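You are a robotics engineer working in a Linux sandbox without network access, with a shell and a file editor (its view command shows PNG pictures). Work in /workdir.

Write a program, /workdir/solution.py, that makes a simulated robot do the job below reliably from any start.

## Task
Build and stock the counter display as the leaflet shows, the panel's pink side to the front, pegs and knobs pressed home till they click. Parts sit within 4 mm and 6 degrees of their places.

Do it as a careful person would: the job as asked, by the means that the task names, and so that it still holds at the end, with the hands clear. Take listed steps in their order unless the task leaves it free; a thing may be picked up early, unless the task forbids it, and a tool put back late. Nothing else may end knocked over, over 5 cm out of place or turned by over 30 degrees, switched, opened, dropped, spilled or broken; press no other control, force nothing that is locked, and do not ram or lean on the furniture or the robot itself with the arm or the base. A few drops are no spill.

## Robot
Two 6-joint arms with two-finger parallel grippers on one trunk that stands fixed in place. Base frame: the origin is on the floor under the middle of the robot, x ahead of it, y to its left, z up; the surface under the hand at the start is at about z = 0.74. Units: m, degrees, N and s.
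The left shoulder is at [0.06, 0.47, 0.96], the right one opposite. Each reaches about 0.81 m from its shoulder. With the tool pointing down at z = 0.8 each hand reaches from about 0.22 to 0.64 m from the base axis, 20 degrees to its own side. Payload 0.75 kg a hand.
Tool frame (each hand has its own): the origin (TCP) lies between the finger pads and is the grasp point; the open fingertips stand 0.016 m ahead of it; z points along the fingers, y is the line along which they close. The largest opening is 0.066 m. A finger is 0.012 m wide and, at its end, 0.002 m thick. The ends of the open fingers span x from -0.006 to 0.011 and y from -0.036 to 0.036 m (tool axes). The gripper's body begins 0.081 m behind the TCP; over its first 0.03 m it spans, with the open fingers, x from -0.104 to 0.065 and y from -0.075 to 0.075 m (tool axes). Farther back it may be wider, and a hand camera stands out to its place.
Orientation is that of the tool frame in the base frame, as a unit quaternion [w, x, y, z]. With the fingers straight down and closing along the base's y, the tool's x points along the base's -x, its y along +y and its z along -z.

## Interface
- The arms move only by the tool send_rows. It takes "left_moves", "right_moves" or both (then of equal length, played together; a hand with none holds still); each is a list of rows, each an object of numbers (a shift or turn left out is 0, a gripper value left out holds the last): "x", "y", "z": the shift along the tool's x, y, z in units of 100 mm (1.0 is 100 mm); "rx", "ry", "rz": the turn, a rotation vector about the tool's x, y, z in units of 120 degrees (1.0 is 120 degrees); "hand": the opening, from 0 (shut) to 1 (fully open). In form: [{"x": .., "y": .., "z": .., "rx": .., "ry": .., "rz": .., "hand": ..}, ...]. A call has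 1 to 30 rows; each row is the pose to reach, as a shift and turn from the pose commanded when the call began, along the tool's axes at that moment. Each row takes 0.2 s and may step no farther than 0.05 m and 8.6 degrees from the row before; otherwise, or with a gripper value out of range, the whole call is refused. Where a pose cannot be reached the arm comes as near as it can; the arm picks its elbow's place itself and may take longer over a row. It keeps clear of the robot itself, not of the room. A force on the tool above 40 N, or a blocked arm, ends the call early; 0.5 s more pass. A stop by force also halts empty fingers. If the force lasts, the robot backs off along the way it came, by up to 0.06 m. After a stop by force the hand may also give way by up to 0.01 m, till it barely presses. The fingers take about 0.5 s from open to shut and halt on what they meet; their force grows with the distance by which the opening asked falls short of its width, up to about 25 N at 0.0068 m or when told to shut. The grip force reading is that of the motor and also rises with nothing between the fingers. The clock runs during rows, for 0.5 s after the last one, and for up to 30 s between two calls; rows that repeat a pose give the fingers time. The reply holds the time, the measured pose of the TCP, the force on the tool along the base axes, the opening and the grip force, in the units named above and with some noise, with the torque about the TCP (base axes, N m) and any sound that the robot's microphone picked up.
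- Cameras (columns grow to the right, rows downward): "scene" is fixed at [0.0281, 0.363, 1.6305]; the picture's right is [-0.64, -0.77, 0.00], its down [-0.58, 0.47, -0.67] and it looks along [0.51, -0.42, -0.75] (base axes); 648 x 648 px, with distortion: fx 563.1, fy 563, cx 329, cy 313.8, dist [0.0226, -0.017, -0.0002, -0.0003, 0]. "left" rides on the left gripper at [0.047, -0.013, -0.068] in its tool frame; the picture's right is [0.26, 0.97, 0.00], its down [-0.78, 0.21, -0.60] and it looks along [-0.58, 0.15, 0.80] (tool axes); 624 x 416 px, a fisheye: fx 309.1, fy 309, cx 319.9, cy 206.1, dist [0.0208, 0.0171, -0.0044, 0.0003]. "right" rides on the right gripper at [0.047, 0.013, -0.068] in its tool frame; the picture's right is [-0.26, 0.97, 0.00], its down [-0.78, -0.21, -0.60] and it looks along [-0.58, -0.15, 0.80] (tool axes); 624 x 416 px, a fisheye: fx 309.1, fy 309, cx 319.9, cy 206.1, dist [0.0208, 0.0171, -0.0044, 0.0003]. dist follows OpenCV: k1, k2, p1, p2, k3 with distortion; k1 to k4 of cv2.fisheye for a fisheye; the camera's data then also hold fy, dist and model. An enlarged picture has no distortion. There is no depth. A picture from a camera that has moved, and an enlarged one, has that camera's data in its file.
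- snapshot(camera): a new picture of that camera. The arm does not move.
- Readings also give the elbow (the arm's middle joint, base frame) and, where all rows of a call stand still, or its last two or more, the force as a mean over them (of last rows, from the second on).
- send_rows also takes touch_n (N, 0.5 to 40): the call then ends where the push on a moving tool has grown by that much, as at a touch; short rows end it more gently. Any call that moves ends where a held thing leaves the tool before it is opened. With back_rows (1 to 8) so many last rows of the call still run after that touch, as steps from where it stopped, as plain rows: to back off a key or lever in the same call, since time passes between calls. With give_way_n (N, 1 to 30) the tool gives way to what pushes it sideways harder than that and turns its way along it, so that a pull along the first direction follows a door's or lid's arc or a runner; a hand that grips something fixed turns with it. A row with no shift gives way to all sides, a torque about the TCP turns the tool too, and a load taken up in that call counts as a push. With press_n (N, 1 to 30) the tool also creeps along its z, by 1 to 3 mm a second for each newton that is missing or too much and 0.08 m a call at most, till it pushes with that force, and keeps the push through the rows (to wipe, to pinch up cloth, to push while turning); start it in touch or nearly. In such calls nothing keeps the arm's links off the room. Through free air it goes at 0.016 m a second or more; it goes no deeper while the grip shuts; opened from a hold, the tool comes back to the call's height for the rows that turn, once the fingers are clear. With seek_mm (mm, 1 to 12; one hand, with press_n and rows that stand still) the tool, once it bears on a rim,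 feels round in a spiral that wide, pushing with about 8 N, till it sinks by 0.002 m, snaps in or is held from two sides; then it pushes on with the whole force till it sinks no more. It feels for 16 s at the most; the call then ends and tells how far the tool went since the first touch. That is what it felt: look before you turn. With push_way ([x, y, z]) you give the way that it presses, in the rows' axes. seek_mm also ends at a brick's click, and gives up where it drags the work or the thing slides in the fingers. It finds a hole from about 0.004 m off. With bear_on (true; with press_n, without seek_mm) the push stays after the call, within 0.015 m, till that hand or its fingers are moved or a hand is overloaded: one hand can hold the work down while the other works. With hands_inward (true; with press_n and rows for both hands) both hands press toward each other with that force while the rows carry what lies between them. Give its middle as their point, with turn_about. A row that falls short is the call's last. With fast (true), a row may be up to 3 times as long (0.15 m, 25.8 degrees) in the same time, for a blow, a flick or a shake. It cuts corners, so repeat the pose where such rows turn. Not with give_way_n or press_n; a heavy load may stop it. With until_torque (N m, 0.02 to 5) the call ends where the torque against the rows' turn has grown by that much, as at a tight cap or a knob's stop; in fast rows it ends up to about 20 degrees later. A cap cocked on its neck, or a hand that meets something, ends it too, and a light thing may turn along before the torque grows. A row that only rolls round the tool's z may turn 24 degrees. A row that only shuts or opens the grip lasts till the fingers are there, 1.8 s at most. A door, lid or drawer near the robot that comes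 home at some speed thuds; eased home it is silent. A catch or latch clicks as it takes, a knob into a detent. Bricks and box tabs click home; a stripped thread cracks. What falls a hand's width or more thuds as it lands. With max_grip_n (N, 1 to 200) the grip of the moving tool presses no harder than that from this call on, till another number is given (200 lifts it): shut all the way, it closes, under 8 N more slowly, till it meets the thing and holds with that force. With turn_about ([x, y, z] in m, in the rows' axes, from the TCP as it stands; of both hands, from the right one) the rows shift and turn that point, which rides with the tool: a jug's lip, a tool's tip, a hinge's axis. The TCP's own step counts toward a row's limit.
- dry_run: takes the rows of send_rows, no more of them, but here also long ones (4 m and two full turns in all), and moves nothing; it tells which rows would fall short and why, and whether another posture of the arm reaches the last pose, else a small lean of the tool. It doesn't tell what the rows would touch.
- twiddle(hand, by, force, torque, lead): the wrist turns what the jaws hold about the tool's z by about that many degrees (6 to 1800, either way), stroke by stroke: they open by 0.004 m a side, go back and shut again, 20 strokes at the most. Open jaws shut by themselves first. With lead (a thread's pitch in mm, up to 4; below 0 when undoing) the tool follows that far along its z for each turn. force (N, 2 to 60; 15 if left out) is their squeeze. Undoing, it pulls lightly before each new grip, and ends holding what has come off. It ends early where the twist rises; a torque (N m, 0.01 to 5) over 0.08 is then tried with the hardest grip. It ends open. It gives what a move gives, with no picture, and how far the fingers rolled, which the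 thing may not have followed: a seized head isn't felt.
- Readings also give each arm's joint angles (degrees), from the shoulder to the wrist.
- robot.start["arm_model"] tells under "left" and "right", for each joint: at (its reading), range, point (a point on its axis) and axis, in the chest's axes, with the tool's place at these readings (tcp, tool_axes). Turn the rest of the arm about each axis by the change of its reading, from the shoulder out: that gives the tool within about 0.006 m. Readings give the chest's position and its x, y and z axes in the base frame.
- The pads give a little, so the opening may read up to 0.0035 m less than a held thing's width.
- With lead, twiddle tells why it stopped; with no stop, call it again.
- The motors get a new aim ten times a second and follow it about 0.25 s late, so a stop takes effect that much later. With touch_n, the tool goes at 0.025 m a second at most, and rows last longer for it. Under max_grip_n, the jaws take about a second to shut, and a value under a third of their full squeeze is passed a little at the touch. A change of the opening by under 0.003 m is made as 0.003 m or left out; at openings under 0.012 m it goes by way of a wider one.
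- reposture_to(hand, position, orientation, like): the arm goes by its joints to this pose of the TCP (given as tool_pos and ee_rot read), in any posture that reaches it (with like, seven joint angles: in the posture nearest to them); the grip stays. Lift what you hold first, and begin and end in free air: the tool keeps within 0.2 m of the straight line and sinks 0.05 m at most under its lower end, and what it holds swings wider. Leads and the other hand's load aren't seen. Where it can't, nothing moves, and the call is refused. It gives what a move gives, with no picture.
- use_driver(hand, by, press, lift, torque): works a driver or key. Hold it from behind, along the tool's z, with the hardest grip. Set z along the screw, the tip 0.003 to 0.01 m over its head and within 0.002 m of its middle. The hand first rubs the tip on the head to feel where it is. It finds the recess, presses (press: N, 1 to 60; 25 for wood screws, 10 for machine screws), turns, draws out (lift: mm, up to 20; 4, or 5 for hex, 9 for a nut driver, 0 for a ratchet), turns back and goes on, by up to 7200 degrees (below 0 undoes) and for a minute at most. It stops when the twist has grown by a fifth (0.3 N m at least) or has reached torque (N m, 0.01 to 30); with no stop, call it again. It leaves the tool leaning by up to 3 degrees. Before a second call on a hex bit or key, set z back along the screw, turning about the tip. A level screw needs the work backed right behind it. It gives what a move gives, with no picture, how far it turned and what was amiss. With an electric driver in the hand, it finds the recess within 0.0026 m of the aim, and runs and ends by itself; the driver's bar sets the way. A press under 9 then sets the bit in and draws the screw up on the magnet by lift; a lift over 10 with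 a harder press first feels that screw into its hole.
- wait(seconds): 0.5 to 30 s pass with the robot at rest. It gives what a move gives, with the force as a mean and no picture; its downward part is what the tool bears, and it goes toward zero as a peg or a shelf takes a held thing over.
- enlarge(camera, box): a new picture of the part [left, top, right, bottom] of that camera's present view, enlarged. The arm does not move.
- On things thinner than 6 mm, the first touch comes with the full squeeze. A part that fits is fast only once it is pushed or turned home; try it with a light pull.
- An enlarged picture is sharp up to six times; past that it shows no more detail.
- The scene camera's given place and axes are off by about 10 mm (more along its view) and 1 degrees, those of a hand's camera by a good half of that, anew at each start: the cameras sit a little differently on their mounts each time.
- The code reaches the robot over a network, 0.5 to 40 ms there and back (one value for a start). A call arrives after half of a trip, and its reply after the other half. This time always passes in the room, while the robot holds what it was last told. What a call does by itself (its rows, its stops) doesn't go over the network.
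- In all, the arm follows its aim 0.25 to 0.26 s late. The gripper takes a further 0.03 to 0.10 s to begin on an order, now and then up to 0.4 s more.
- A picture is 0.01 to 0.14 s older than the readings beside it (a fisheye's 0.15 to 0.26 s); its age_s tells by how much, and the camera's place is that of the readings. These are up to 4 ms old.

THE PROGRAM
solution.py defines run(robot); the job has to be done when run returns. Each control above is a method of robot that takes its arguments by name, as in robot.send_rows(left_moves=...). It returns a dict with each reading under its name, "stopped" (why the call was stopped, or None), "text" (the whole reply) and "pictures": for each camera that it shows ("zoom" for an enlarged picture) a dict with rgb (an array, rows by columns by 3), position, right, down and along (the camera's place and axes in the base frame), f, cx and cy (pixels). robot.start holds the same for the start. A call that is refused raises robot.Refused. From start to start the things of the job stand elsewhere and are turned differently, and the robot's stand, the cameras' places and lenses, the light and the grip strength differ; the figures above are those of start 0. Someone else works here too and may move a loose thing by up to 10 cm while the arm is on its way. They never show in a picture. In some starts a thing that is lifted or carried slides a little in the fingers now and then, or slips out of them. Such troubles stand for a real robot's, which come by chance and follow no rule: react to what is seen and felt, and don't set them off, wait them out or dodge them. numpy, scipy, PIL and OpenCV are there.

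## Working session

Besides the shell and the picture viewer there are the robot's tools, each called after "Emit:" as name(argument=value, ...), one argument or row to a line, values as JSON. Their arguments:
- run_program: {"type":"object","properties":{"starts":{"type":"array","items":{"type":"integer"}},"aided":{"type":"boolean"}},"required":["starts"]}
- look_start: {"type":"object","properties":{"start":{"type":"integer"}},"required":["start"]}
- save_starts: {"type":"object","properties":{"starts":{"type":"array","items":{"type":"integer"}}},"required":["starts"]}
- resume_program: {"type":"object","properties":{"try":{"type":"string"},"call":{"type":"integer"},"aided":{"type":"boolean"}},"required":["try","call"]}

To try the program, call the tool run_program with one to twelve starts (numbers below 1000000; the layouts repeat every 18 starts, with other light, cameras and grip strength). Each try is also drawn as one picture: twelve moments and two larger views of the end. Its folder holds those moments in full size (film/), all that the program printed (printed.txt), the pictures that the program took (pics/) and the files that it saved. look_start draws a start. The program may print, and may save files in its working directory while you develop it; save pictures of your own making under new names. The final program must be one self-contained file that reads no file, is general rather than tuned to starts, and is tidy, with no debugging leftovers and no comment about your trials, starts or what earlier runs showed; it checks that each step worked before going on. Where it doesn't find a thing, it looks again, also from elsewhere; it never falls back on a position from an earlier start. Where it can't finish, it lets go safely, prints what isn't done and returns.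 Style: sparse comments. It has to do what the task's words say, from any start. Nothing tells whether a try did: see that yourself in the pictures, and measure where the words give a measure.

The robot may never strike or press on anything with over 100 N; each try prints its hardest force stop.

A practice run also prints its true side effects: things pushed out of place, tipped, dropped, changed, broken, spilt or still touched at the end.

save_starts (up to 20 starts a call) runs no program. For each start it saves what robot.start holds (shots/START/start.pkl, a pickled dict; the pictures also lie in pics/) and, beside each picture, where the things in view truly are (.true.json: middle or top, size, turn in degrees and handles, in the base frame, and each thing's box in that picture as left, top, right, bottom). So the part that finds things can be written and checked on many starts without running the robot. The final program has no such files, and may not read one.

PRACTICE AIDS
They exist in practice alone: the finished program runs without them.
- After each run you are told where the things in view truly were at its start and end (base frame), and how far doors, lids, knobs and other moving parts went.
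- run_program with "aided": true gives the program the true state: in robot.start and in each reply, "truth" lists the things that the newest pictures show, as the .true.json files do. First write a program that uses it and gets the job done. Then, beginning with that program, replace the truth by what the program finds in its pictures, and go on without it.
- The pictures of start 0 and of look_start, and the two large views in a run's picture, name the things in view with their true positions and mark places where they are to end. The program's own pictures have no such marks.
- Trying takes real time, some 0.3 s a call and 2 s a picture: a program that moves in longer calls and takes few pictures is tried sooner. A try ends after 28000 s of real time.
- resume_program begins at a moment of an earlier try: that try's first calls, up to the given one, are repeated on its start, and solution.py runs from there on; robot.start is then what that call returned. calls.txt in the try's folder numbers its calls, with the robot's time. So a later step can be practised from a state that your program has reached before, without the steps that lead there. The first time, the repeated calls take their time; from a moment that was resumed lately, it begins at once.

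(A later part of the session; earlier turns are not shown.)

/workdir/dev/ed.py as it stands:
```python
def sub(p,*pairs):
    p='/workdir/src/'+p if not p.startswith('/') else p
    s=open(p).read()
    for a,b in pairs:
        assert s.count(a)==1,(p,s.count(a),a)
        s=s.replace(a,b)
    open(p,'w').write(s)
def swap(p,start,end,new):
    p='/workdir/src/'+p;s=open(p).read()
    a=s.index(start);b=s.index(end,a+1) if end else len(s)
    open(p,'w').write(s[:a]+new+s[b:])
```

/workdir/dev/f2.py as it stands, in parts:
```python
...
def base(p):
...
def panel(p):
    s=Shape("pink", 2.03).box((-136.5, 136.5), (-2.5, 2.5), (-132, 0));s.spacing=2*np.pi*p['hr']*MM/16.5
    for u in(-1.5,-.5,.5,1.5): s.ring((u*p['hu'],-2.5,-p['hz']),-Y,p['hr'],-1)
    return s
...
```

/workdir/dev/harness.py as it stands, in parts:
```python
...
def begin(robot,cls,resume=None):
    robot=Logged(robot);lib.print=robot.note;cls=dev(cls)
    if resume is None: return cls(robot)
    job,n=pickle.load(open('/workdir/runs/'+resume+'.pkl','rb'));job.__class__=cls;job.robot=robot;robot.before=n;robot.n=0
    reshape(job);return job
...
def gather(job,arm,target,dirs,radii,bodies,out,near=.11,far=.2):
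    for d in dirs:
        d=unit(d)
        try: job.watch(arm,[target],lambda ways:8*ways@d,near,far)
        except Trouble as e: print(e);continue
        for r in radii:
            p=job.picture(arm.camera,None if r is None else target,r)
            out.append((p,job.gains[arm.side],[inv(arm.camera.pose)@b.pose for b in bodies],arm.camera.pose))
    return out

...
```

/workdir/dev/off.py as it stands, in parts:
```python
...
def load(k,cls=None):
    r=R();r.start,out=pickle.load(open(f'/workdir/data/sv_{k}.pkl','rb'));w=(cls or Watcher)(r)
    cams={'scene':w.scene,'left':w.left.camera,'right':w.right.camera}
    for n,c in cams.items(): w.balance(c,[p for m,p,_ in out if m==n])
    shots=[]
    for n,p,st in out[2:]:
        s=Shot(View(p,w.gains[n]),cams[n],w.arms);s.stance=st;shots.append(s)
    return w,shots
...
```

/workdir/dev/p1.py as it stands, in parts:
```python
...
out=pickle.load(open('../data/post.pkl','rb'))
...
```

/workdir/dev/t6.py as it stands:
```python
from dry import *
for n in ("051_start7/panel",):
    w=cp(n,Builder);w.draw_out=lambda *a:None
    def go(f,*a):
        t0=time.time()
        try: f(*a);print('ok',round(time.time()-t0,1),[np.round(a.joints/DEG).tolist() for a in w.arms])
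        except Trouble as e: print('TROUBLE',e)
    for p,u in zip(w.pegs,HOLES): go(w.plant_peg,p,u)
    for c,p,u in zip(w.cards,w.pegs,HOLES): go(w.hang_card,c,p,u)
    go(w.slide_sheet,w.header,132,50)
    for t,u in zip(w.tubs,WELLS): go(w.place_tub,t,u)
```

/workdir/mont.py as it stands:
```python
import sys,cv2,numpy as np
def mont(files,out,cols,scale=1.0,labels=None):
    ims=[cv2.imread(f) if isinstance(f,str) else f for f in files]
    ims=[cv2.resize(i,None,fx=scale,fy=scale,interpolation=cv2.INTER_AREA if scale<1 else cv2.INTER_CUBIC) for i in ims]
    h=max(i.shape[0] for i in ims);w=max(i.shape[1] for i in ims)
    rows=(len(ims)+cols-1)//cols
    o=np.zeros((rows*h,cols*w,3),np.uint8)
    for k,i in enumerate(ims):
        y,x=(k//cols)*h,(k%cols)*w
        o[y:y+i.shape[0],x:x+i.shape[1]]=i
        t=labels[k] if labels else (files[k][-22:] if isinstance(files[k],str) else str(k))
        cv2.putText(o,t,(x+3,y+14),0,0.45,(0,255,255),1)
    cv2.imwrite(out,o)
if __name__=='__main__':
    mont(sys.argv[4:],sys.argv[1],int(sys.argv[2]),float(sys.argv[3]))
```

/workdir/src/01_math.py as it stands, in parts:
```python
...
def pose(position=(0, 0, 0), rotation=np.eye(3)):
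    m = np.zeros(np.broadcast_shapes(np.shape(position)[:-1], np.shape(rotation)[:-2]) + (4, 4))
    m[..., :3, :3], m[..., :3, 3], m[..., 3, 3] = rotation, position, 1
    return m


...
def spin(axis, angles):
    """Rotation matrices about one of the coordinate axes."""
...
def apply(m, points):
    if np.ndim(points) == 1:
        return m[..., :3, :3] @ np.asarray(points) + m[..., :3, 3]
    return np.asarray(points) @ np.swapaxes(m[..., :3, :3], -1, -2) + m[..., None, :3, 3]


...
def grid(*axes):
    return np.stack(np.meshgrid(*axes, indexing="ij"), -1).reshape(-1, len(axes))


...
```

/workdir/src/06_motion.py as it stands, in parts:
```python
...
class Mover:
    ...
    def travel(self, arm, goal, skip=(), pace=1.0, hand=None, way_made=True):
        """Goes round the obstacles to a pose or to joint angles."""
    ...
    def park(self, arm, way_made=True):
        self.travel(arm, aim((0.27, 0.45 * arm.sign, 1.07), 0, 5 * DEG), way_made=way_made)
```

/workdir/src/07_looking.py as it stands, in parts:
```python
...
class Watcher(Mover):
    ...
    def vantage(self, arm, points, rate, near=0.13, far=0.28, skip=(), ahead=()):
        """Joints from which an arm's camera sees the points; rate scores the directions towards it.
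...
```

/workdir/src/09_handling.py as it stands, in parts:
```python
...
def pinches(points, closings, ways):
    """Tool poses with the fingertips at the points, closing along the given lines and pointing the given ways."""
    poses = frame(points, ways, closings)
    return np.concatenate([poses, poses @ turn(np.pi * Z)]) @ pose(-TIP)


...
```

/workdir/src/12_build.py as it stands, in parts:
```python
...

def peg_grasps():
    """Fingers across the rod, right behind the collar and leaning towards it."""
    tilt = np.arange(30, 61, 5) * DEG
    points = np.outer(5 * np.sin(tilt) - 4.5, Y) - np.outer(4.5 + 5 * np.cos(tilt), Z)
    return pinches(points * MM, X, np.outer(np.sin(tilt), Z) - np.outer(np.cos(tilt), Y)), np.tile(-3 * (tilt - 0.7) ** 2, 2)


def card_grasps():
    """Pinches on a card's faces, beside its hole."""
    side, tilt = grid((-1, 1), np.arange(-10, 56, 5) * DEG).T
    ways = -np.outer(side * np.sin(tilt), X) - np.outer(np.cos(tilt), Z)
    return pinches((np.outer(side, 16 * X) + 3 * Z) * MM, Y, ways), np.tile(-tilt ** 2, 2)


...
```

View /workdir/start0/pics/000_scene.png

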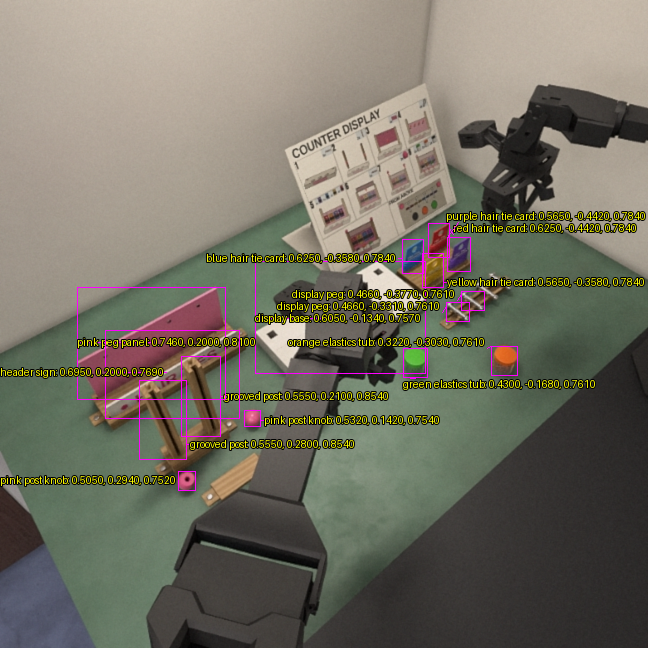

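```bash
cd /workdir; cat > /tmp/e.py <<'E'
from ed import *
swap('12_build.py','def peg_grasps','def card_grasps','''def peg_grasps():
    """Fingers across the rod, right behind the collar and leaning towards it."""
    tilt, roll = grid(np.arange(15, 61, 5) * DEG, np.arange(-24, 25, 8) * DEG).T
    points = np.outer(5 * np.sin(tilt) - 4.5, Y) - np.outer(4.5 + 5 * np.cos(tilt), Z)
    grasps = pinches(points * MM, X, np.outer(np.sin(tilt), Z) - np.outer(np.cos(tilt), Y))
    return pose(rotation=spin(2, np.tile(roll, 2))) @ grasps, np.tile(-3 * (tilt - 0.7) ** 2 - 3 * roll ** 2, 2)


''')
E
cd dev; cat ed.py; PYTHONPATH=. python3 /tmp/e.py; time python3 t6.py
```

```text
def sub(p,*pairs):
    p='/workdir/src/'+p if not p.startswith('/') else p
    s=open(p).read()
    for a,b in pairs:
        assert s.count(a)==1,(p,s.count(a),a)
        s=s.replace(a,b)
    open(p,'w').write(s)
def swap(p,start,end,new):
    p='/workdir/src/'+p;s=open(p).read()
    a=s.index(start);b=s.index(end,a+1) if end else len(s)
    open(p,'w').write(s[:a]+new+s[b:])
GRASP peg right [0.0 -2.8 -9.2] z [0.00 -0.94 0.34] x [0.00 -0.34 -0.94] -1.39
ok 1.8 [[24.0, 6.0, 147.0, 126.0, 57.0, -101.0], [-62.0, 43.0, 49.0, 11.0, 67.0, -66.0]]
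GRASP peg right [0.0 -1.3 -8.3] z [0.00 -0.77 0.64] x [0.00 0.64 0.77] -1.1
ok 1.9 [[37.0, 4.0, 133.0, 113.0, 33.0, -110.0], [-68.0, 27.0, 86.0, 45.0, 47.0, 81.0]]
GRASP peg right [0.0 -1.0 -8.0] z [0.00 -0.71 0.71] x [0.00 0.71 0.71] -0.72
ok 2.3 [[63.0, 9.0, 121.0, -106.0, 16.0, 86.0], [-67.0, 18.0, 104.0, 60.0, 42.0, 66.0]]
GRASP peg right [0.0 -0.7 -7.7] z [0.00 -0.64 0.77] x [0.00 0.77 0.64] -0.67
ok 3.0 [[75.0, 33.0, 111.0, -125.0, 57.0, 52.0], [-65.0, 11.0, 120.0, 76.0, 40.0, 50.0]]
GRASP red card right [16.0 0.0 3.0] z [-0.34 0.00 -0.94] x [0.94 0.00 -0.34] -1.41
ok 2.5 [[37.0, -8.0, 148.0, 121.0, 33.0, -103.0], [-54.0, 46.0, 42.0, -13.0, 78.0, 39.0]]
GRASP yellow card right [16.0 0.0 3.0] z [-0.17 0.00 -0.98] x [0.98 0.00 -0.17] -1.27
ok 1.5 [[43.0, 2.0, 138.0, 124.0, 32.0, -110.0], [-53.0, 41.0, 49.0, -7.0, 84.0, 39.0]]
GRASP blue card right [16.0 0.0 3.0] z [-0.09 0.00 -1.00] x [-1.00 0.00 0.09] -1.34
ok 1.6 [[53.0, 4.0, 130.0, 126.0, 17.0, -139.0], [-49.0, 31.0, 66.0, -4.0, 80.0, -137.0]]
GRASP purple card right [-16.0 0.0 3.0] z [0.00 0.00 -1.00] x [1.00 0.00 0.00] -1.23
ok 2.2 [[79.0, 24.0, 103.0, -84.0, 40.0, 33.0], [-49.0, 31.0, 66.0, -1.0, 84.0, 42.0]]
GRASP header left [-10.8 2.5 -10.2] z [0.50 0.30 -0.81] x [0.85 0.00 0.53] -5.09
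ok 2.6 [[43.0, 25.0, 74.0, 29.0, 61.0, 129.0], [-72.0, 2.0, 109.0, 57.0, 39.0, -104.0]]
GRASP black tub right [0.0 -0.1 -18.0] z [0.33 -0.11 -0.94] x [0.89 -0.29 0.34] 0.44
ok 4.4 [[25.0, 1.0, 151.0, 102.0, 49.0, -75.0], [-72.0, 45.0, 65.0, 19.0, 62.0, 114.0]]
GRASP orange tub right [-0.0 0.1 -18.0] z [-0.25 -0.22 -0.94] x [-0.70 -0.63 0.34] 0.35
ok 5.5 [[53.0, 7.0, 143.0, 143.0, 31.0, -93.0], [-68.0, 32.0, 89.0, 21.0, 51.0, 113.0]]
GRASP green tub left [-0.0 -0.2 -18.0] z [0.32 -0.11 -0.94] x [0.89 -0.29 0.34] 0.1
ok 6.0 [[71.0, 54.0, 47.0, -16.0, 72.0, -107.0], [-46.0, -17.0, 154.0, -84.0, 18.0, 69.0]]
real	0m35.955s
user	0m52.417s
sys	0m0.888s
```

Emit:
resume_program(
  try="051_start7",
  call=221,
  aided=true,
)

```text
start 7: the program ran to its end; ended at 356 s after 2 calls; force stops 0; side effects: none; picture: runs/052_start7/film.png
truly, at the start (base frame, m): display base middle [0.593, -0.125, 0.757], turned -93.0 degrees; grooved post middle [0.555, 0.28, 0.854], turned -180.0 degrees; grooved post middle [0.555, 0.21, 0.854], turned -180.0 degrees; pink peg panel middle [0.746, 0.2, 0.81], turned -90.0 degrees; header sign middle [0.695, 0.2, 0.769], turned -90.0 degrees; red hair tie card middle [0.625, -0.442, 0.784], turned -90.0 degrees; yellow hair tie card middle [0.565, -0.358, 0.784], turned -90.0 degrees; blue hair tie card middle [0.625, -0.358, 0.784], turned -90.0 degrees; purple hair tie card middle [0.565, -0.442, 0.784], turned -90.0 degrees; black elastics tub middle [0.414, -0.186, 0.761], turned -135.0 degrees; orange elastics tub middle [0.426, -0.077, 0.761], turned 47.0 degrees; green elastics tub middle [0.57, 0.105, 0.761], turned 68.0 degrees; pink post knob middle [0.457, 0.251, 0.76], turned -91.0 degrees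; pink post knob middle [0.457, 0.197, 0.76], turned -93.0 degrees; display peg middle [0.466, -0.331, 0.761], turned -90.0 degrees; display peg middle [0.466, -0.377, 0.761], turned -90.0 degrees
truly, at the end (base frame, m): display base middle [0.358, -0.014, 0.757], turned -88.0 degrees; grooved post middle [0.402, 0.13, 0.858], turned -88.0 degrees; grooved post middle [0.411, -0.154, 0.858], turned 92.0 degrees; pink peg panel middle [0.406, -0.011, 0.84], turned -88.0 degrees; header sign middle [0.695, 0.2, 0.769], turned -90.0 degrees; red hair tie card middle [0.625, -0.442, 0.784], turned -90.0 degrees; yellow hair tie card middle [0.565, -0.358, 0.784], turned -90.0 degrees; blue hair tie card middle [0.625, -0.358, 0.784], turned -90.0 degrees; purple hair tie card middle [0.565, -0.442, 0.784], turned -90.0 degrees; black elastics tub middle [0.382, -0.342, 0.761], turned -165.0 degrees; orange elastics tub middle [0.26, -0.266, 0.761], turned 16.0 degrees; green elastics tub middle [0.377, 0.237, 0.761], turned 98.0 degrees; pink post knob middle [0.457, 0.251, 0.76], turned -91.0 degrees; pink post knob middle [0.457, 0.197, 0.76], turned -93.0 degrees; display peg middle [0.466, -0.331, 0.761], turned -90.0 degrees; display peg middle [0.466, -0.377, 0.761], turned -90.0 degrees
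FAILED peg0 lib.Lost: the peg is not where it was
```

```bash
cd /workdir; ./lg 052 | tail -20; ls runs/052_start7/ov runs/052_start7/pics
```

```text
#222 {'right': 21} [0.4644, -0.4726, 0.8155] F[-0.6, -1.6, -1.3] w0.0277 g0.0
   see 0223_000_r peg 0.49 142 [3.7 -1.1 0.9][0.4 1.2 0.0]
the peg is not where it was
Traceback (most recent call last):
  File "/workdir/dev/harness.py", line 84, in steps
    try: job.persist(f,*a)
         ~~~~~~~~~~~^^^^^^
  File "/workdir/src/12_build.py", line 187, in persist
    raise trouble
  File "/workdir/src/12_build.py", line 183, in persist
    return step(*parts)
  File "/workdir/src/12_build.py", line 137, in plant_peg
    arm = self.fetch(fit, *peg_grasps(), 0.028, 0.0095, 0.03, 0.02, variances(1.5, np.array([1, 2, 0])), 0.04)
  File "/workdir/src/11_mating.py", line 71, in fetch
    self.approach(arm, part, grasp, opening, doubt, radius)
    ~~~~~~~~~~~~~^^^^^^^^^^^^^^^^^^^^^^^^^^^^^^^^^^^^^^^^^^
  File "/workdir/src/09_handling.py", line 101, in approach
    raise Lost(body)
lib.Lost: the peg is not where it was

runs/052_start7/ov:
0223_000_r.jpg

runs/052_start7/pics:
257_right.json
257_right.png
259_zoom.json
259_zoom.png
```

```bash
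cd /workdir; python3 mont.py v/a.png 2 1.2 runs/052_start7/pics/259_zoom.png runs/052_start7/ov/0223_000_r.jpg; cat src/03_vision.py
```

```text
# ---------------------------------------------------------------- pictures

TABLE_COLOUR = np.array([0.795, 1.0, 0.835])
COLOURS = {  # hue and its half width, then the ranges of saturation and brightness
    "pink": (338, 15, 0.22, 0.85, 0.15, 9), "red": (357, 9, 0.55, 9, 0.15, 9),
    "orange": (21, 11, 0.62, 9, 0.35, 9), "wood": (34, 17, 0.27, 0.70, 0.10, 9),
    "yellow": (50, 11, 0.62, 9, 0.20, 9), "green": (108, 20, 0.42, 9, 0.25, 9),
    "blue": (208, 17, 0.45, 9, 0.15, 9), "purple": (268, 22, 0.38, 9, 0.12, 9),
    "table": (135, 40, 0.10, 0.40, 0.12, 9), "white": (0, 999, -9, 0.13, 0.42, 9),
    "steel": (0, 999, -9, 0.13, 0.22, 9), "black": (0, 999, -9, 0.16, -9, 9), "finger": (0, 999, -9, 9, -9, 0.26)}


def likeness(hsv, colour):
    hue, width, s0, s1, v0, v1 = COLOURS[colour]
    h, s, v = hsv[..., 0], hsv[..., 1], hsv[..., 2]
    margins = ((width - abs((h - hue + 180) % 360 - 180)) / 8, (s - s0) / 0.08, (s1 - s) / 0.08,
               (v - v0) / 0.1, (v1 - v) / 0.1)
    return np.clip(0.5 + np.min(margins, axis=0), 0, 1)


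def camera_pose(picture):
    u, _, v = np.linalg.svd(np.column_stack([picture["right"], picture["down"], picture["along"]]))
    return pose(picture["position"], u @ v)


class View:
    """One picture with its lens; points and rays are in the camera's own axes."""

    def __init__(self, picture, gain=1.0):
        self.rgb = np.minimum(picture["rgb"] * (gain / 255), np.min(gain)).astype(np.float32)
        self.height, self.width = self.rgb.shape[:2]
        self.focal = np.array([picture["f"], picture.get("fy", picture["f"])])
        self.middle = np.array([picture["cx"], picture["cy"]])
        self.fisheye = picture.get("model") == "fisheye"
        self.dist = np.asarray(picture.get("dist", np.zeros(4)), float)
        self.hsv = cv2.cvtColor(cv2.GaussianBlur(self.rgb, (0, 0), 0.8), cv2.COLOR_RGB2HSV)
        self.colour = self.likeness = None

    def reduced(self, factor):
        """The same view with pixels that are larger by the factor."""
        if factor < 1.2:
            return self
        small = copy.copy(self)
        small.rgb = cv2.resize(self.rgb, None, fx=1 / factor, fy=1 / factor, interpolation=cv2.INTER_AREA)
        small.height, small.width = small.rgb.shape[:2]
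        small.focal, small.middle = self.focal / factor, (self.middle + 0.5) / factor - 0.5
        small.hsv, small.colour = cv2.cvtColor(small.rgb, cv2.COLOR_RGB2HSV), None
        return small

    def _bend(self, radius):
        k = self.dist
        if self.fisheye:
            t2 = radius ** 2
            return radius * (1 + t2 * (k[0] + t2 * (k[1] + t2 * (k[2] + t2 * k[3]))))
        r2 = np.minimum(radius ** 2, 2.5)
        return radius * (1 + r2 * (k[0] + r2 * k[1]))

    def project(self, points):
        side = np.maximum(norm(points[..., :2]), 1e-12)
        depth = points[..., 2]
        radius = np.minimum(np.arctan2(side, depth), 1.6) if self.fisheye else side / np.maximum(depth, 1e-4)
        return points[..., :2] * (self._bend(radius) / side)[..., None] * self.focal + self.middle

    def rays(self, pixels):
        flat = (np.asarray(pixels, float) - self.middle) / self.focal
        bent = np.maximum(norm(flat), 1e-12)
        radius = bent
        for _ in range(5):
            radius = radius * bent / self._bend(radius)
        angle = radius if self.fisheye else np.arctan(radius)
        return np.concatenate([flat * (np.sin(angle) / bent)[..., None], np.cos(angle)[..., None]], -1)

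    def shows(self, pixels, border=3):
        inside = ((pixels >= border) & (pixels <= [self.width - 1 - border, self.height - 1 - border])).all(-1)
        return inside & (norm(pixels - self.middle) < 1.08 * self.focal[0]) if self.fisheye else inside

    def like(self, colour):
        if colour != self.colour:
            self.colour, self.likeness = colour, likeness(self.hsv, colour).astype(np.float32)
        return self.likeness

    def layers(self, colour, levels, window):
        """Likeness, its slope and the colour slope's tensor in a window, at blurs that double with the level."""
        image = np.dstack([self.like(colour)[window], np.sqrt(self.rgb[window])])
        for _ in range(levels + 1):
            blurred = cv2.GaussianBlur(image, (0, 0), 1.0)
            gx, gy = (cv2.Sobel(blurred, cv2.CV_32F, *order) * 0.375 for order in ((1, 0), (0, 1)))
            tensor = [np.einsum("ijk,ijk->ij", a[..., 1:], b[..., 1:]) for a, b in ((gx, gx), (gx, gy), (gy, gy))]
            yield np.dstack([cv2.dilate(blurred[..., 0], np.ones((3, 3))), gx[..., 0], gy[..., 0]] + tensor)
            image = cv2.pyrDown(image)

    def sample(self, image, pixels):
        pixels = pixels.astype(np.float32)
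        return cv2.remap(image, pixels[..., 0], pixels[..., 1], cv2.INTER_LINEAR, borderMode=cv2.BORDER_REPLICATE)


class Sight:
    """The edges of a shape that a view should show, if the shape lies at `place` before the camera."""

    def __init__(self, view, shape, place, hidden, most=420):
        self.view, self.shape = view, shape
        eye = inv(place)[:3, 3]
        marks, groups = shape.outline(eye)
        to_eye = unit(eye - marks[:, 0])
        facing = (marks[:, 2:] * to_eye[:, None]).sum(-1) > 0
        pixels = view.project(apply(place, marks[:, 0]))
        keep = np.flatnonzero(facing.any(1) & view.shows(pixels) & (norm(np.cross(marks[:, 1], to_eye)) > 0.15))
        step = 3.0
        while True:
            cells = np.column_stack([groups[keep], pixels[keep] // step])
            keep = keep[np.unique(cells, axis=0, return_index=True)[1]]
            if len(keep) <= 1.5 * most:
                break
            step *= 1.5
        lifted = marks[keep, 0] + 4e-4 * unit(marks[keep, 2] + marks[keep, 3])
        covered = hidden(apply(place, lifted))
        for solid in shape.solids:
            covered |= solid.blocks(lifted, eye)
        keep = keep[~covered]
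        self.marks, self.groups, self.border = marks[keep], groups[keep], ~facing[keep].all(1)
        self.index = keep
        self.move(place)

    def move(self, place):
        """Pixels, outward normals and how the pixels follow a twist of the shape."""
        point, tangent, first, second = self.marks.transpose(1, 0, 2)
        self.pixels = self.view.project(apply(place, point))
        slope = np.stack([self.view.project(apply(place, point + 1e-5 * e)) - self.pixels for e in np.eye(3)], -1) / 1e-5
        self.along = unit((slope @ tangent[..., None])[..., 0])
        self.normals = self.along[:, ::-1] * [1, -1]
        outward = (slope @ (first + second)[..., None])[..., 0]
        self.normals *= np.where((outward * self.normals).sum(1) < 0, -1, 1)[:, None]
        self.follow = np.concatenate([slope, np.cross(point[:, None], slope)], -1)
        self.across = (self.normals[:, None] @ self.follow)[:, 0]

    def search(self, spread, by_colour):
        """The twist, of those that `spread` allows, that best lays the edges on the picture."""
        values, vectors = np.linalg.eigh(spread)
        root = vectors * np.sqrt(np.maximum(values, 1e-14))
        some = RNG.permutation(len(self.pixels))[:170]
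        follow, across = self.follow[some] @ root, self.across[some] @ root
        nx, ny = self.normals[some].T
        weights = np.array([0 * nx, -nx * self.border[some], -ny * self.border[some]], np.float32).T
        squares = np.array([nx * nx, 2 * nx * ny, ny * ny], np.float32).T
        scatter = 1.3 * np.sqrt((across ** 2).sum(1).mean())
        if scatter < 1.5:
            return np.zeros(6)
        guesses = np.vstack([np.zeros(6), 1.3 * RNG.normal(size=(1400, 6))])
        level = int(np.clip(np.log2(max(scatter, 1) / 2.2), 0, 5))
        low = np.maximum(self.pixels.min(0) - 4 * scatter - 8, 0).astype(int)
        high = (self.pixels.max(0) + 4 * scatter + 8).astype(int)
        pyramid = list(self.view.layers(self.shape.colour, level, np.s_[low[1]:high[1], low[0]:high[0]]))
        for level in [level] + [k for k in range(level, -1, -1) for _ in range(2)]:
            layers = pyramid[level]
            moved = (guesses @ follow.reshape(-1, 6).T).reshape(len(guesses), -1, 2)
            at = np.rint((self.pixels[some] - low + moved) / 2 ** level).astype(int)
            got = layers[np.clip(at[..., 1], 0, layers.shape[0] - 1), np.clip(at[..., 0], 0, layers.shape[1] - 1)]
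            sharp = np.maximum((got[..., 3:] * squares).sum(-1), 0)
            sharp *= sharp / (got[..., 3] + got[..., 5] + 1e-6)
            score = by_colour * np.clip((got[..., :3] * weights).sum(-1), -0.3, 0.8) \
                + (0.3 + 0.7 * got[..., 0]) * np.sqrt(sharp) / (np.sqrt(sharp) + 0.07)
            best = guesses[np.argsort(0.003 * (guesses ** 2).sum(1) - score.mean(1))[:24]]
            blur = np.linalg.inv(np.eye(6) * 3 + across.T @ across / len(some) * 6 / (1.1 * 2 ** level) ** 2)
            noise = RNG.multivariate_normal(np.zeros(6), blur + 0.15 * np.cov(best.T), 600, method="eigh")
            guesses = np.vstack([best, best[RNG.integers(0, 24, 600)] + noise])
        return root @ best[0]

    def measure(self, reach):
        """For each mark, how far the nearest clear edge lies along its normal, and how clear it is."""
        steps = np.arange(-reach - 1.5, reach + 1.6, 0.5)
        line = self.pixels[:, None] + steps[:, None] * self.normals[:, None]
        colour = np.mean([self.view.sample(self.view.rgb, line + k * self.along[:, None]) for k in (-1.5, 0, 1.5)], 0)
        contrast = norm(colour[:, 4:] - colour[:, :-4]) / (0.25 + colour.mean((1, 2)))[:, None]
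        peak = (contrast[:, 1:-1] >= contrast[:, :-2]) & (contrast[:, 1:-1] > contrast[:, 2:])
        steps = steps[3:-3]
        pick = np.argmax(peak * np.sqrt(contrast[:, 1:-1]) * np.exp(-0.5 * (steps / reach) ** 2), axis=1)
        rows = np.arange(len(pick))
        a, b, c = (contrast[rows, pick + k] for k in range(3))
        found = steps[pick] + 0.25 * np.clip((c - a) / (2 * b - a - c + 1e-9), -1, 1)
        sides = self.pixels[:, None] + (found[:, None] + [-4, -2, 2])[..., None] * self.normals[:, None]
        own = self.view.sample(self.view.like(self.shape.colour), sides)
        own = np.maximum(own[:, :2].max(1), own[:, 2] * ~self.border)
        return found, peak[rows, pick] * np.clip((b - 0.035) / 0.09, 0, 1) * (0.25 + 0.75 * own)


def match(view, shape, place, spread, hidden):
    """Fits a shape to a view. Gives the evidence on its twist (matrix, vector), the share of its
    edges that the picture bears out, and their number."""
    sight, best = Sight(view, shape, place, hidden), None
    for by_colour in (0.7, 0.0) if len(sight.pixels) >= 12 else ():
        found = polish(view, shape, place, spread, hidden, sight.search(spread, by_colour))
        if found and (not best or found[2] > best[2] + 0.05):
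            best = found
        if not best or not 0.3 < best[2] < 0.75:
            break
    return best


def polish(view, shape, place, spread, hidden, twist):
    sight = Sight(view, shape, place @ nudge(twist), hidden)
    if len(sight.pixels) < 12:
        return None
    _, group, counts = np.unique(sight.groups, return_inverse=True, return_counts=True)
    variance = (0.35 ** 2 + (0.1 * MM * norm(sight.across[:, :3])) ** 2) * (1 + counts[group] / 4)
    halo = 0.0  # bright things look a little larger
    for reach, scale in ((4, 2.0), (3, 1.2), (2, 0.8), (2, 0.6)):
        found, clear = sight.measure(reach)
        rows = np.column_stack([sight.across, sight.border])
        wanted = found + sight.across @ twist
        for _ in range(3):
            miss = wanted - rows @ np.r_[twist, halo]
            weight = clear / (1 + (miss / scale) ** 2) ** 1.5 / variance
            h, g = rows.T @ (rows * weight[:, None]), rows.T @ (weight * wanted)
            h[6, 6] += 1 / 0.3 ** 2
            info, pull = h[:6, :6] - np.outer(h[6, :6], h[6, :6]) / h[6, 6], g[:6] - h[6, :6] * g[6] / h[6, 6]
            twist = spread @ np.linalg.solve(np.eye(6) + info @ spread, pull)
            halo = (g[6] - h[6, :6] @ twist) / h[6, 6]
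        sight.move(place @ nudge(twist))
    good = np.minimum(2 * clear, 1) * (abs(miss) < 1.2)
    sight.good = good
    return info, pull, good.mean(), good.sum(), twist, sight
```

View /workdir/v/a.png

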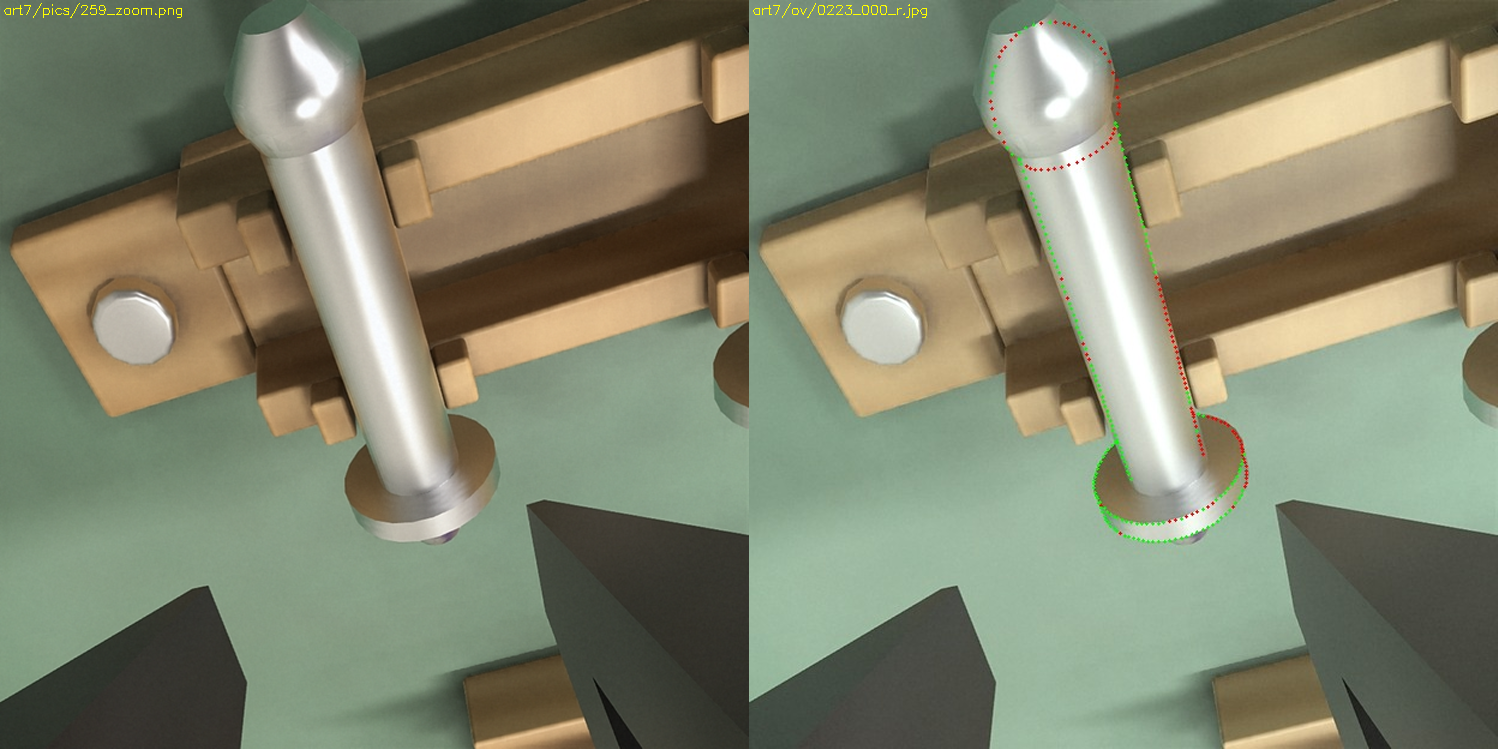

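```bash
cd /workdir; cat dev/p1.py; cat > /tmp/e.py <<'E'
from ed import *
sub('/workdir/dev/harness.py',("job.watch(arm,[target],lambda ways:8*ways@d,near,far)","job.travel(arm,job.vantage(arm,[target],lambda ways:8*ways@d,near,far,skip=bodies),hand=OPENING)"))
E
cd dev; PYTHONPATH=. python3 /tmp/e.py; cat > ../solution.py <<'E'
import sys; sys.path.insert(0,'/workdir/dev')
from harness import *
def run(robot):
    w=begin(robot,Builder,'051_start7/panel');out={}
    p=w.pegs[3]
    out['peg']=gather(w,w.right,apply(p.pose,(0,0,-.02)),[(0,0,1),(0.2,1,.7),(-1,0.3,.9),(.5,-.6,1),(0,-1,.8)],[.04],[p],[],.1,.15)
    out['card']=gather(w,w.right,apply(w.cards[1].pose,(0,0,-.02)),[(-1,0,.7),(-1,1,.6),(-.2,1,.8)],[.06],[w.cards[1]],[],.12,.18)
    out['hole']=gather(w,w.right,apply(w.panel.pose,(.096,0,-.0165)),[(-1,0,.3),(-1,-.5,.8)],[.02],[w.panel],[],.1,.15)
    out['well']=gather(w,w.right,apply(w.base.pose,(.075,-.04,0)),[(-1,-.5,1.2),(0,-1,1.5)],[.035],[w.base],[],.1,.15)
    w.park(w.right)
    k=w.knobs[0]
    out['knob']=gather(w,w.left,k.position,[(0,0,1),(-1,0,.6),(-.5,1,.6),(-.5,-1,.8)],[.025],[k],[],.1,.15)
    k=w.posts[0]
    out['dowel']=gather(w,w.left,k.position,[(-1,0,.3),(0,1,.4)],[.02],[k],[],.1,.15)
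    pickle.dump(out,open('views.pkl','wb'))
E
```

```text
from harness import *
out=pickle.load(open('../data/post.pkl','rb'))
def build(p,arg):
    foot=-p['H'];s=Shape("wood",1.0).box((-p['bx'],8),(-p['by'],p['by']),(foot,0))
    for k in(-1,1): s.block([(x,k*y,z) for x in(8,p['lip']) for y,z in((p['by'],0),(p['g']+p['gc'],0),(p['g'],-p['gh']),(p['g'],foot),(p['by'],foot))])
    t,c=p['t'],p['c'];s.block([(p['tx']+a*w,b*w,z) for a in(-1,1) for b in(-1,1) for w,z in((t,foot),(t,foot-p['L']+p['ch']),(t-c,foot-p['L']))])
    s.joined().lathe((p['r'],0),(p['r'],p['d1']),(p['r2'],p['d2']),sharp=(2,));return [(s,np.eye(4))]
p0=dict(H=184,bx=8,by=11,lip=15.7,g=3,gc=1.5,gh=4,t=7.7,c=1.3,ch=3,tx=2.5,L=26,r=3,d1=8,r2=1.8,d2=11)
groups=[]
for i in range(0,len(out),2):
    views=[View(out[j][0],out[j][1]) for j in(i,i+1)];pl=out[i][2][0];sh=build(p0,0)[0][0]
    sp=variances(3,1.2)
    for v in views:
        r=match(v,sh,pl,sp,nothing);pl=pl@nudge(r[4]);sp=np.linalg.inv(np.linalg.inv(sp)+r[0]*.2)+variances(.2,.1)
    groups.append(dict(place=pl,spread=variances(2,1),shots=[(v,np.eye(4),0,nothing) for v in views]))
p=refine(build,p0,{'*':1.5},groups,10,(8,6,6,4,4,3,3,2),False)
mont([overlay(g['shots'][1][0],g['sights'][1]) for g in groups],'../v/a.png',4,.75)
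def bb(p,arg):
    s=Shape("white",1.).box((-165,165),(-75,75),(-34,0))
    for a,b in((X,Y),(Y,-X),(-X,-Y),(-Y,X)):
        m=np.array([p['u'],p['v'],0])+p['s']*a;s.edge(m-7.5*b,m+7.5*b,Z,-a)
    for u in WELLS: s.hole((u*p['wu']/75,p['wv'],0),Z,p['wr'])
    return [(s,np.eye(4))]
q0=dict(u=141.7,v=48,s=8,wu=75,wv=-40,wr=22);groups=[]
for i in range(0,8,2):
    views=[View(out[j][0],out[j][1]) for j in(i,i+1)];pl=out[i][2][1];sh=bb(q0,0)[0][0];sp=variances(2,1)
    for v in views:
        r=match(v,sh,pl,sp,nothing);pl=pl@nudge(r[4]);sp=np.linalg.inv(np.linalg.inv(sp)+r[0]*.2)+variances(.2,.1)
    groups.append(dict(place=pl,spread=variances(2,1),shots=[(v,np.eye(4),0,nothing) for v in views]))
refine(bb,q0,{'*':1.5},groups,6,(4,3,3,2),False)
```

Emit:
resume_program(
  try="051_start7",
  call=221,
  aided=true,
)

```text
start 7: the program ran to its end; ended at 462 s after 43 calls; force stops 0; side effects: none; picture: runs/053_start7/film.png
truly, at the start (base frame, m): display base middle [0.593, -0.125, 0.757], turned -93.0 degrees; grooved post middle [0.555, 0.28, 0.854], turned -180.0 degrees; grooved post middle [0.555, 0.21, 0.854], turned -180.0 degrees; pink peg panel middle [0.746, 0.2, 0.81], turned -90.0 degrees; header sign middle [0.695, 0.2, 0.769], turned -90.0 degrees; red hair tie card middle [0.625, -0.442, 0.784], turned -90.0 degrees; yellow hair tie card middle [0.565, -0.358, 0.784], turned -90.0 degrees; blue hair tie card middle [0.625, -0.358, 0.784], turned -90.0 degrees; purple hair tie card middle [0.565, -0.442, 0.784], turned -90.0 degrees; black elastics tub middle [0.414, -0.186, 0.761], turned -135.0 degrees; orange elastics tub middle [0.426, -0.077, 0.761], turned 47.0 degrees; green elastics tub middle [0.57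, 0.105, 0.761], turned 68.0 degrees; pink post knob middle [0.457, 0.251, 0.76], turned -91.0 degrees; pink post knob middle [0.457, 0.197, 0.76], turned -93.0 degrees; display peg middle [0.466, -0.331, 0.761], turned -90.0 degrees; display peg middle [0.466, -0.377, 0.761], turned -90.0 degrees
truly, at the end (base frame, m): display base middle [0.358, -0.014, 0.757], turned -88.0 degrees; grooved post middle [0.402, 0.13, 0.858], turned -88.0 degrees; grooved post middle [0.411, -0.154, 0.858], turned 92.0 degrees; pink peg panel middle [0.406, -0.011, 0.84], turned -88.0 degrees; header sign middle [0.695, 0.2, 0.769], turned -90.0 degrees; red hair tie card middle [0.625, -0.442, 0.784], turned -90.0 degrees; yellow hair tie card middle [0.565, -0.358, 0.784], turned -90.0 degrees; blue hair tie card middle [0.625, -0.358, 0.784], turned -90.0 degrees; purple hair tie card middle [0.565, -0.442, 0.784], turned -90.0 degrees; black elastics tub middle [0.382, -0.342, 0.761], turned -165.0 degrees; orange elastics tub middle [0.26, -0.266, 0.761], turned 16.0 degrees; green elastics tub middle [0.377, 0.237, 0.761], turned 98.0 degrees; pink post knob middle [0.457, 0.251, 0.76], turned -91.0 degrees; pink post knob middle [0.457, 0.197, 0.76], turned -93.0 degrees; display peg middle [0.466, -0.331, 0.761], turned -90.0 degrees; display peg middle [0.466, -0.377, 0.761], turned -90.0 degrees
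```

```bash
cd /workdir; cp runs/053_start7/views.pkl data/views53.pkl; cd dev; cat > /tmp/s.py <<'E'
from harness import *
o=pickle.load(open('../data/views53.pkl','rb'))
mont([x[0]['rgb'][...,::-1].copy() for k in ('peg','card') for x in o[k]],'../v/a.png',4,.78)
mont([x[0]['rgb'][...,::-1].copy() for k in ('hole','well','knob','dowel') for x in o[k]],'../v/b.png',5,.62)
E
PYTHONPATH=. python3 /tmp/s.py
```

```text
Traceback (most recent call last):
  File "/tmp/s.py", line 1, in <module>
    from harness import *
  File "/workdir/dev/harness.py", line 1, in <module>
    from lib import *
  File "/workdir/dev/lib.py", line 3, in <module>
    for _f in sorted(glob.glob('/workdir/src/*.py')): exec(compile(open(_f).read(),_f,'exec'))
                                                      ~~~~^^^^^^^^^^^^^^^^^^^^^^^^^^^^^^^^^^^^
  File "/workdir/src/01_math.py", line 7, in <module>
    import cv2
ModuleNotFoundError: No module named 'cv2'
```

View /workdir/v/a.png

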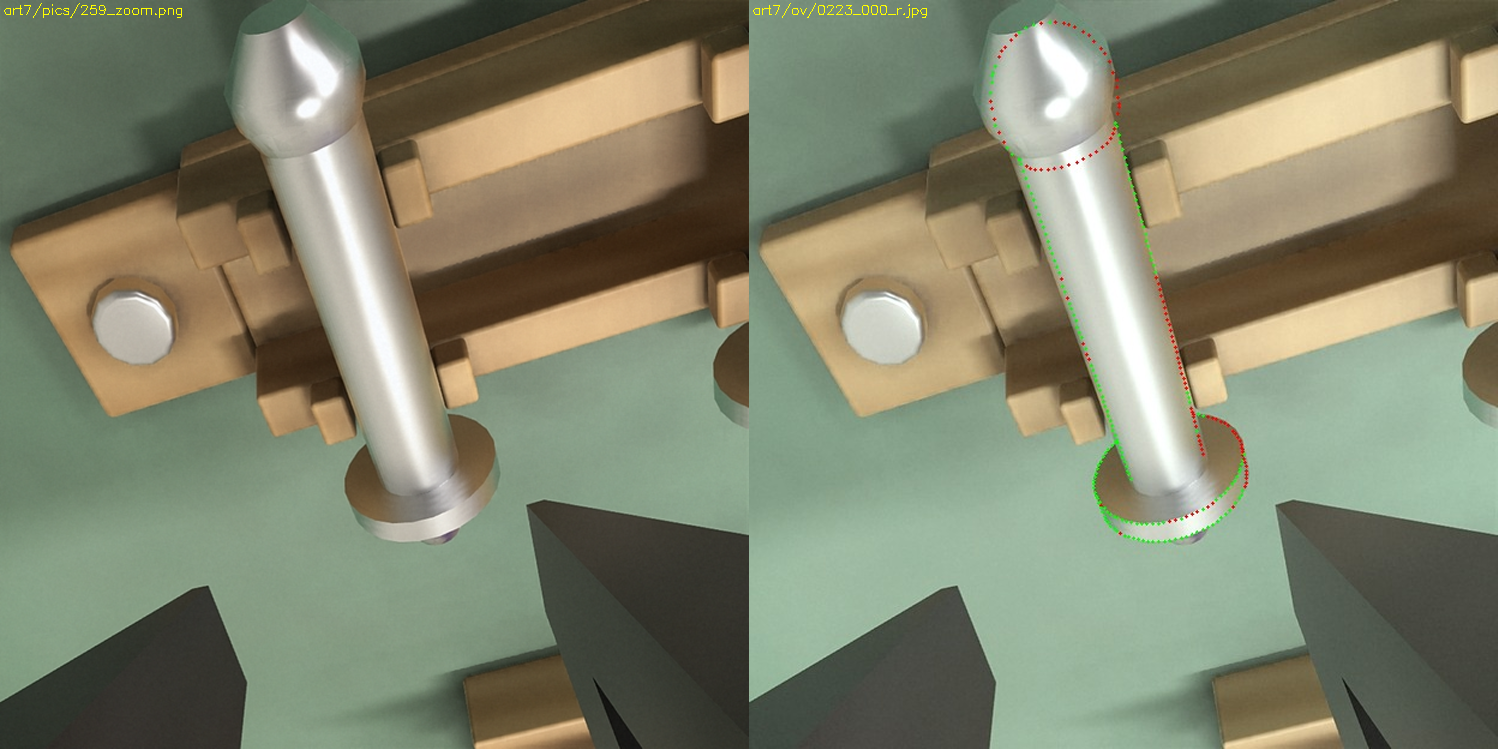

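View /workdir/v/b.png

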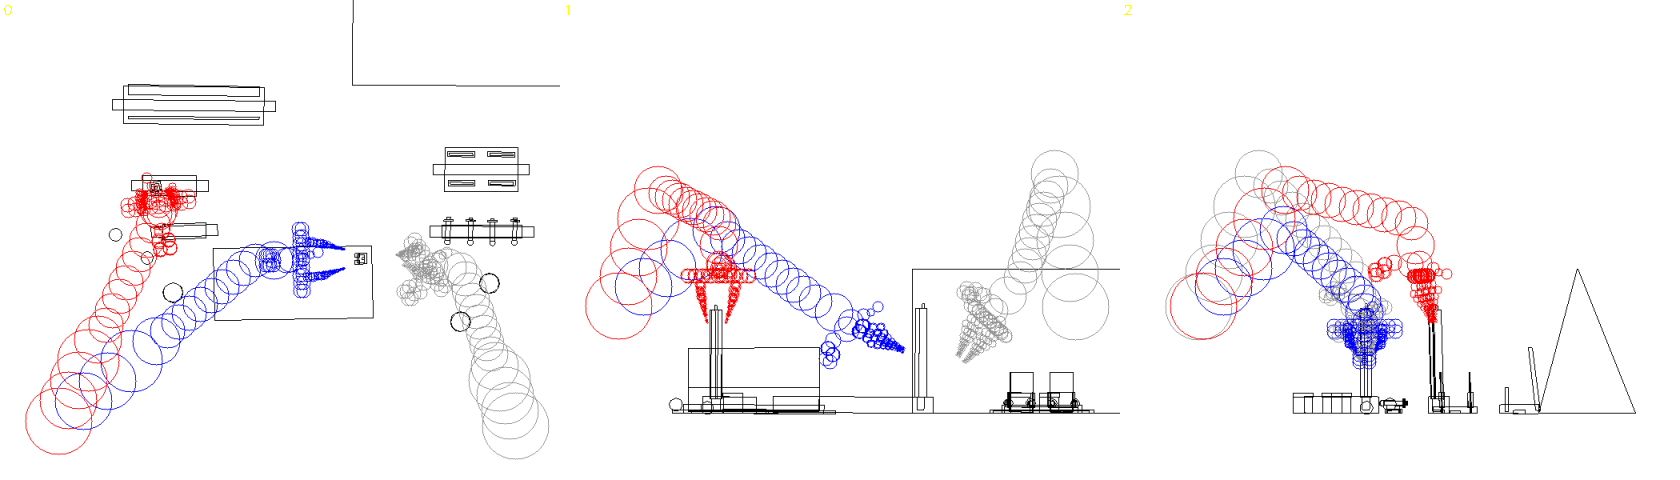

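```bash
cd /workdir; cat > py <<'E'
#!/bin/bash
cd /workdir/dev; PYTHONPATH=/workdir/dev:$PYTHONPATH exec python3 "$@"
E
chmod +x py; ./py /tmp/s.py
```

```text
(no output)
```

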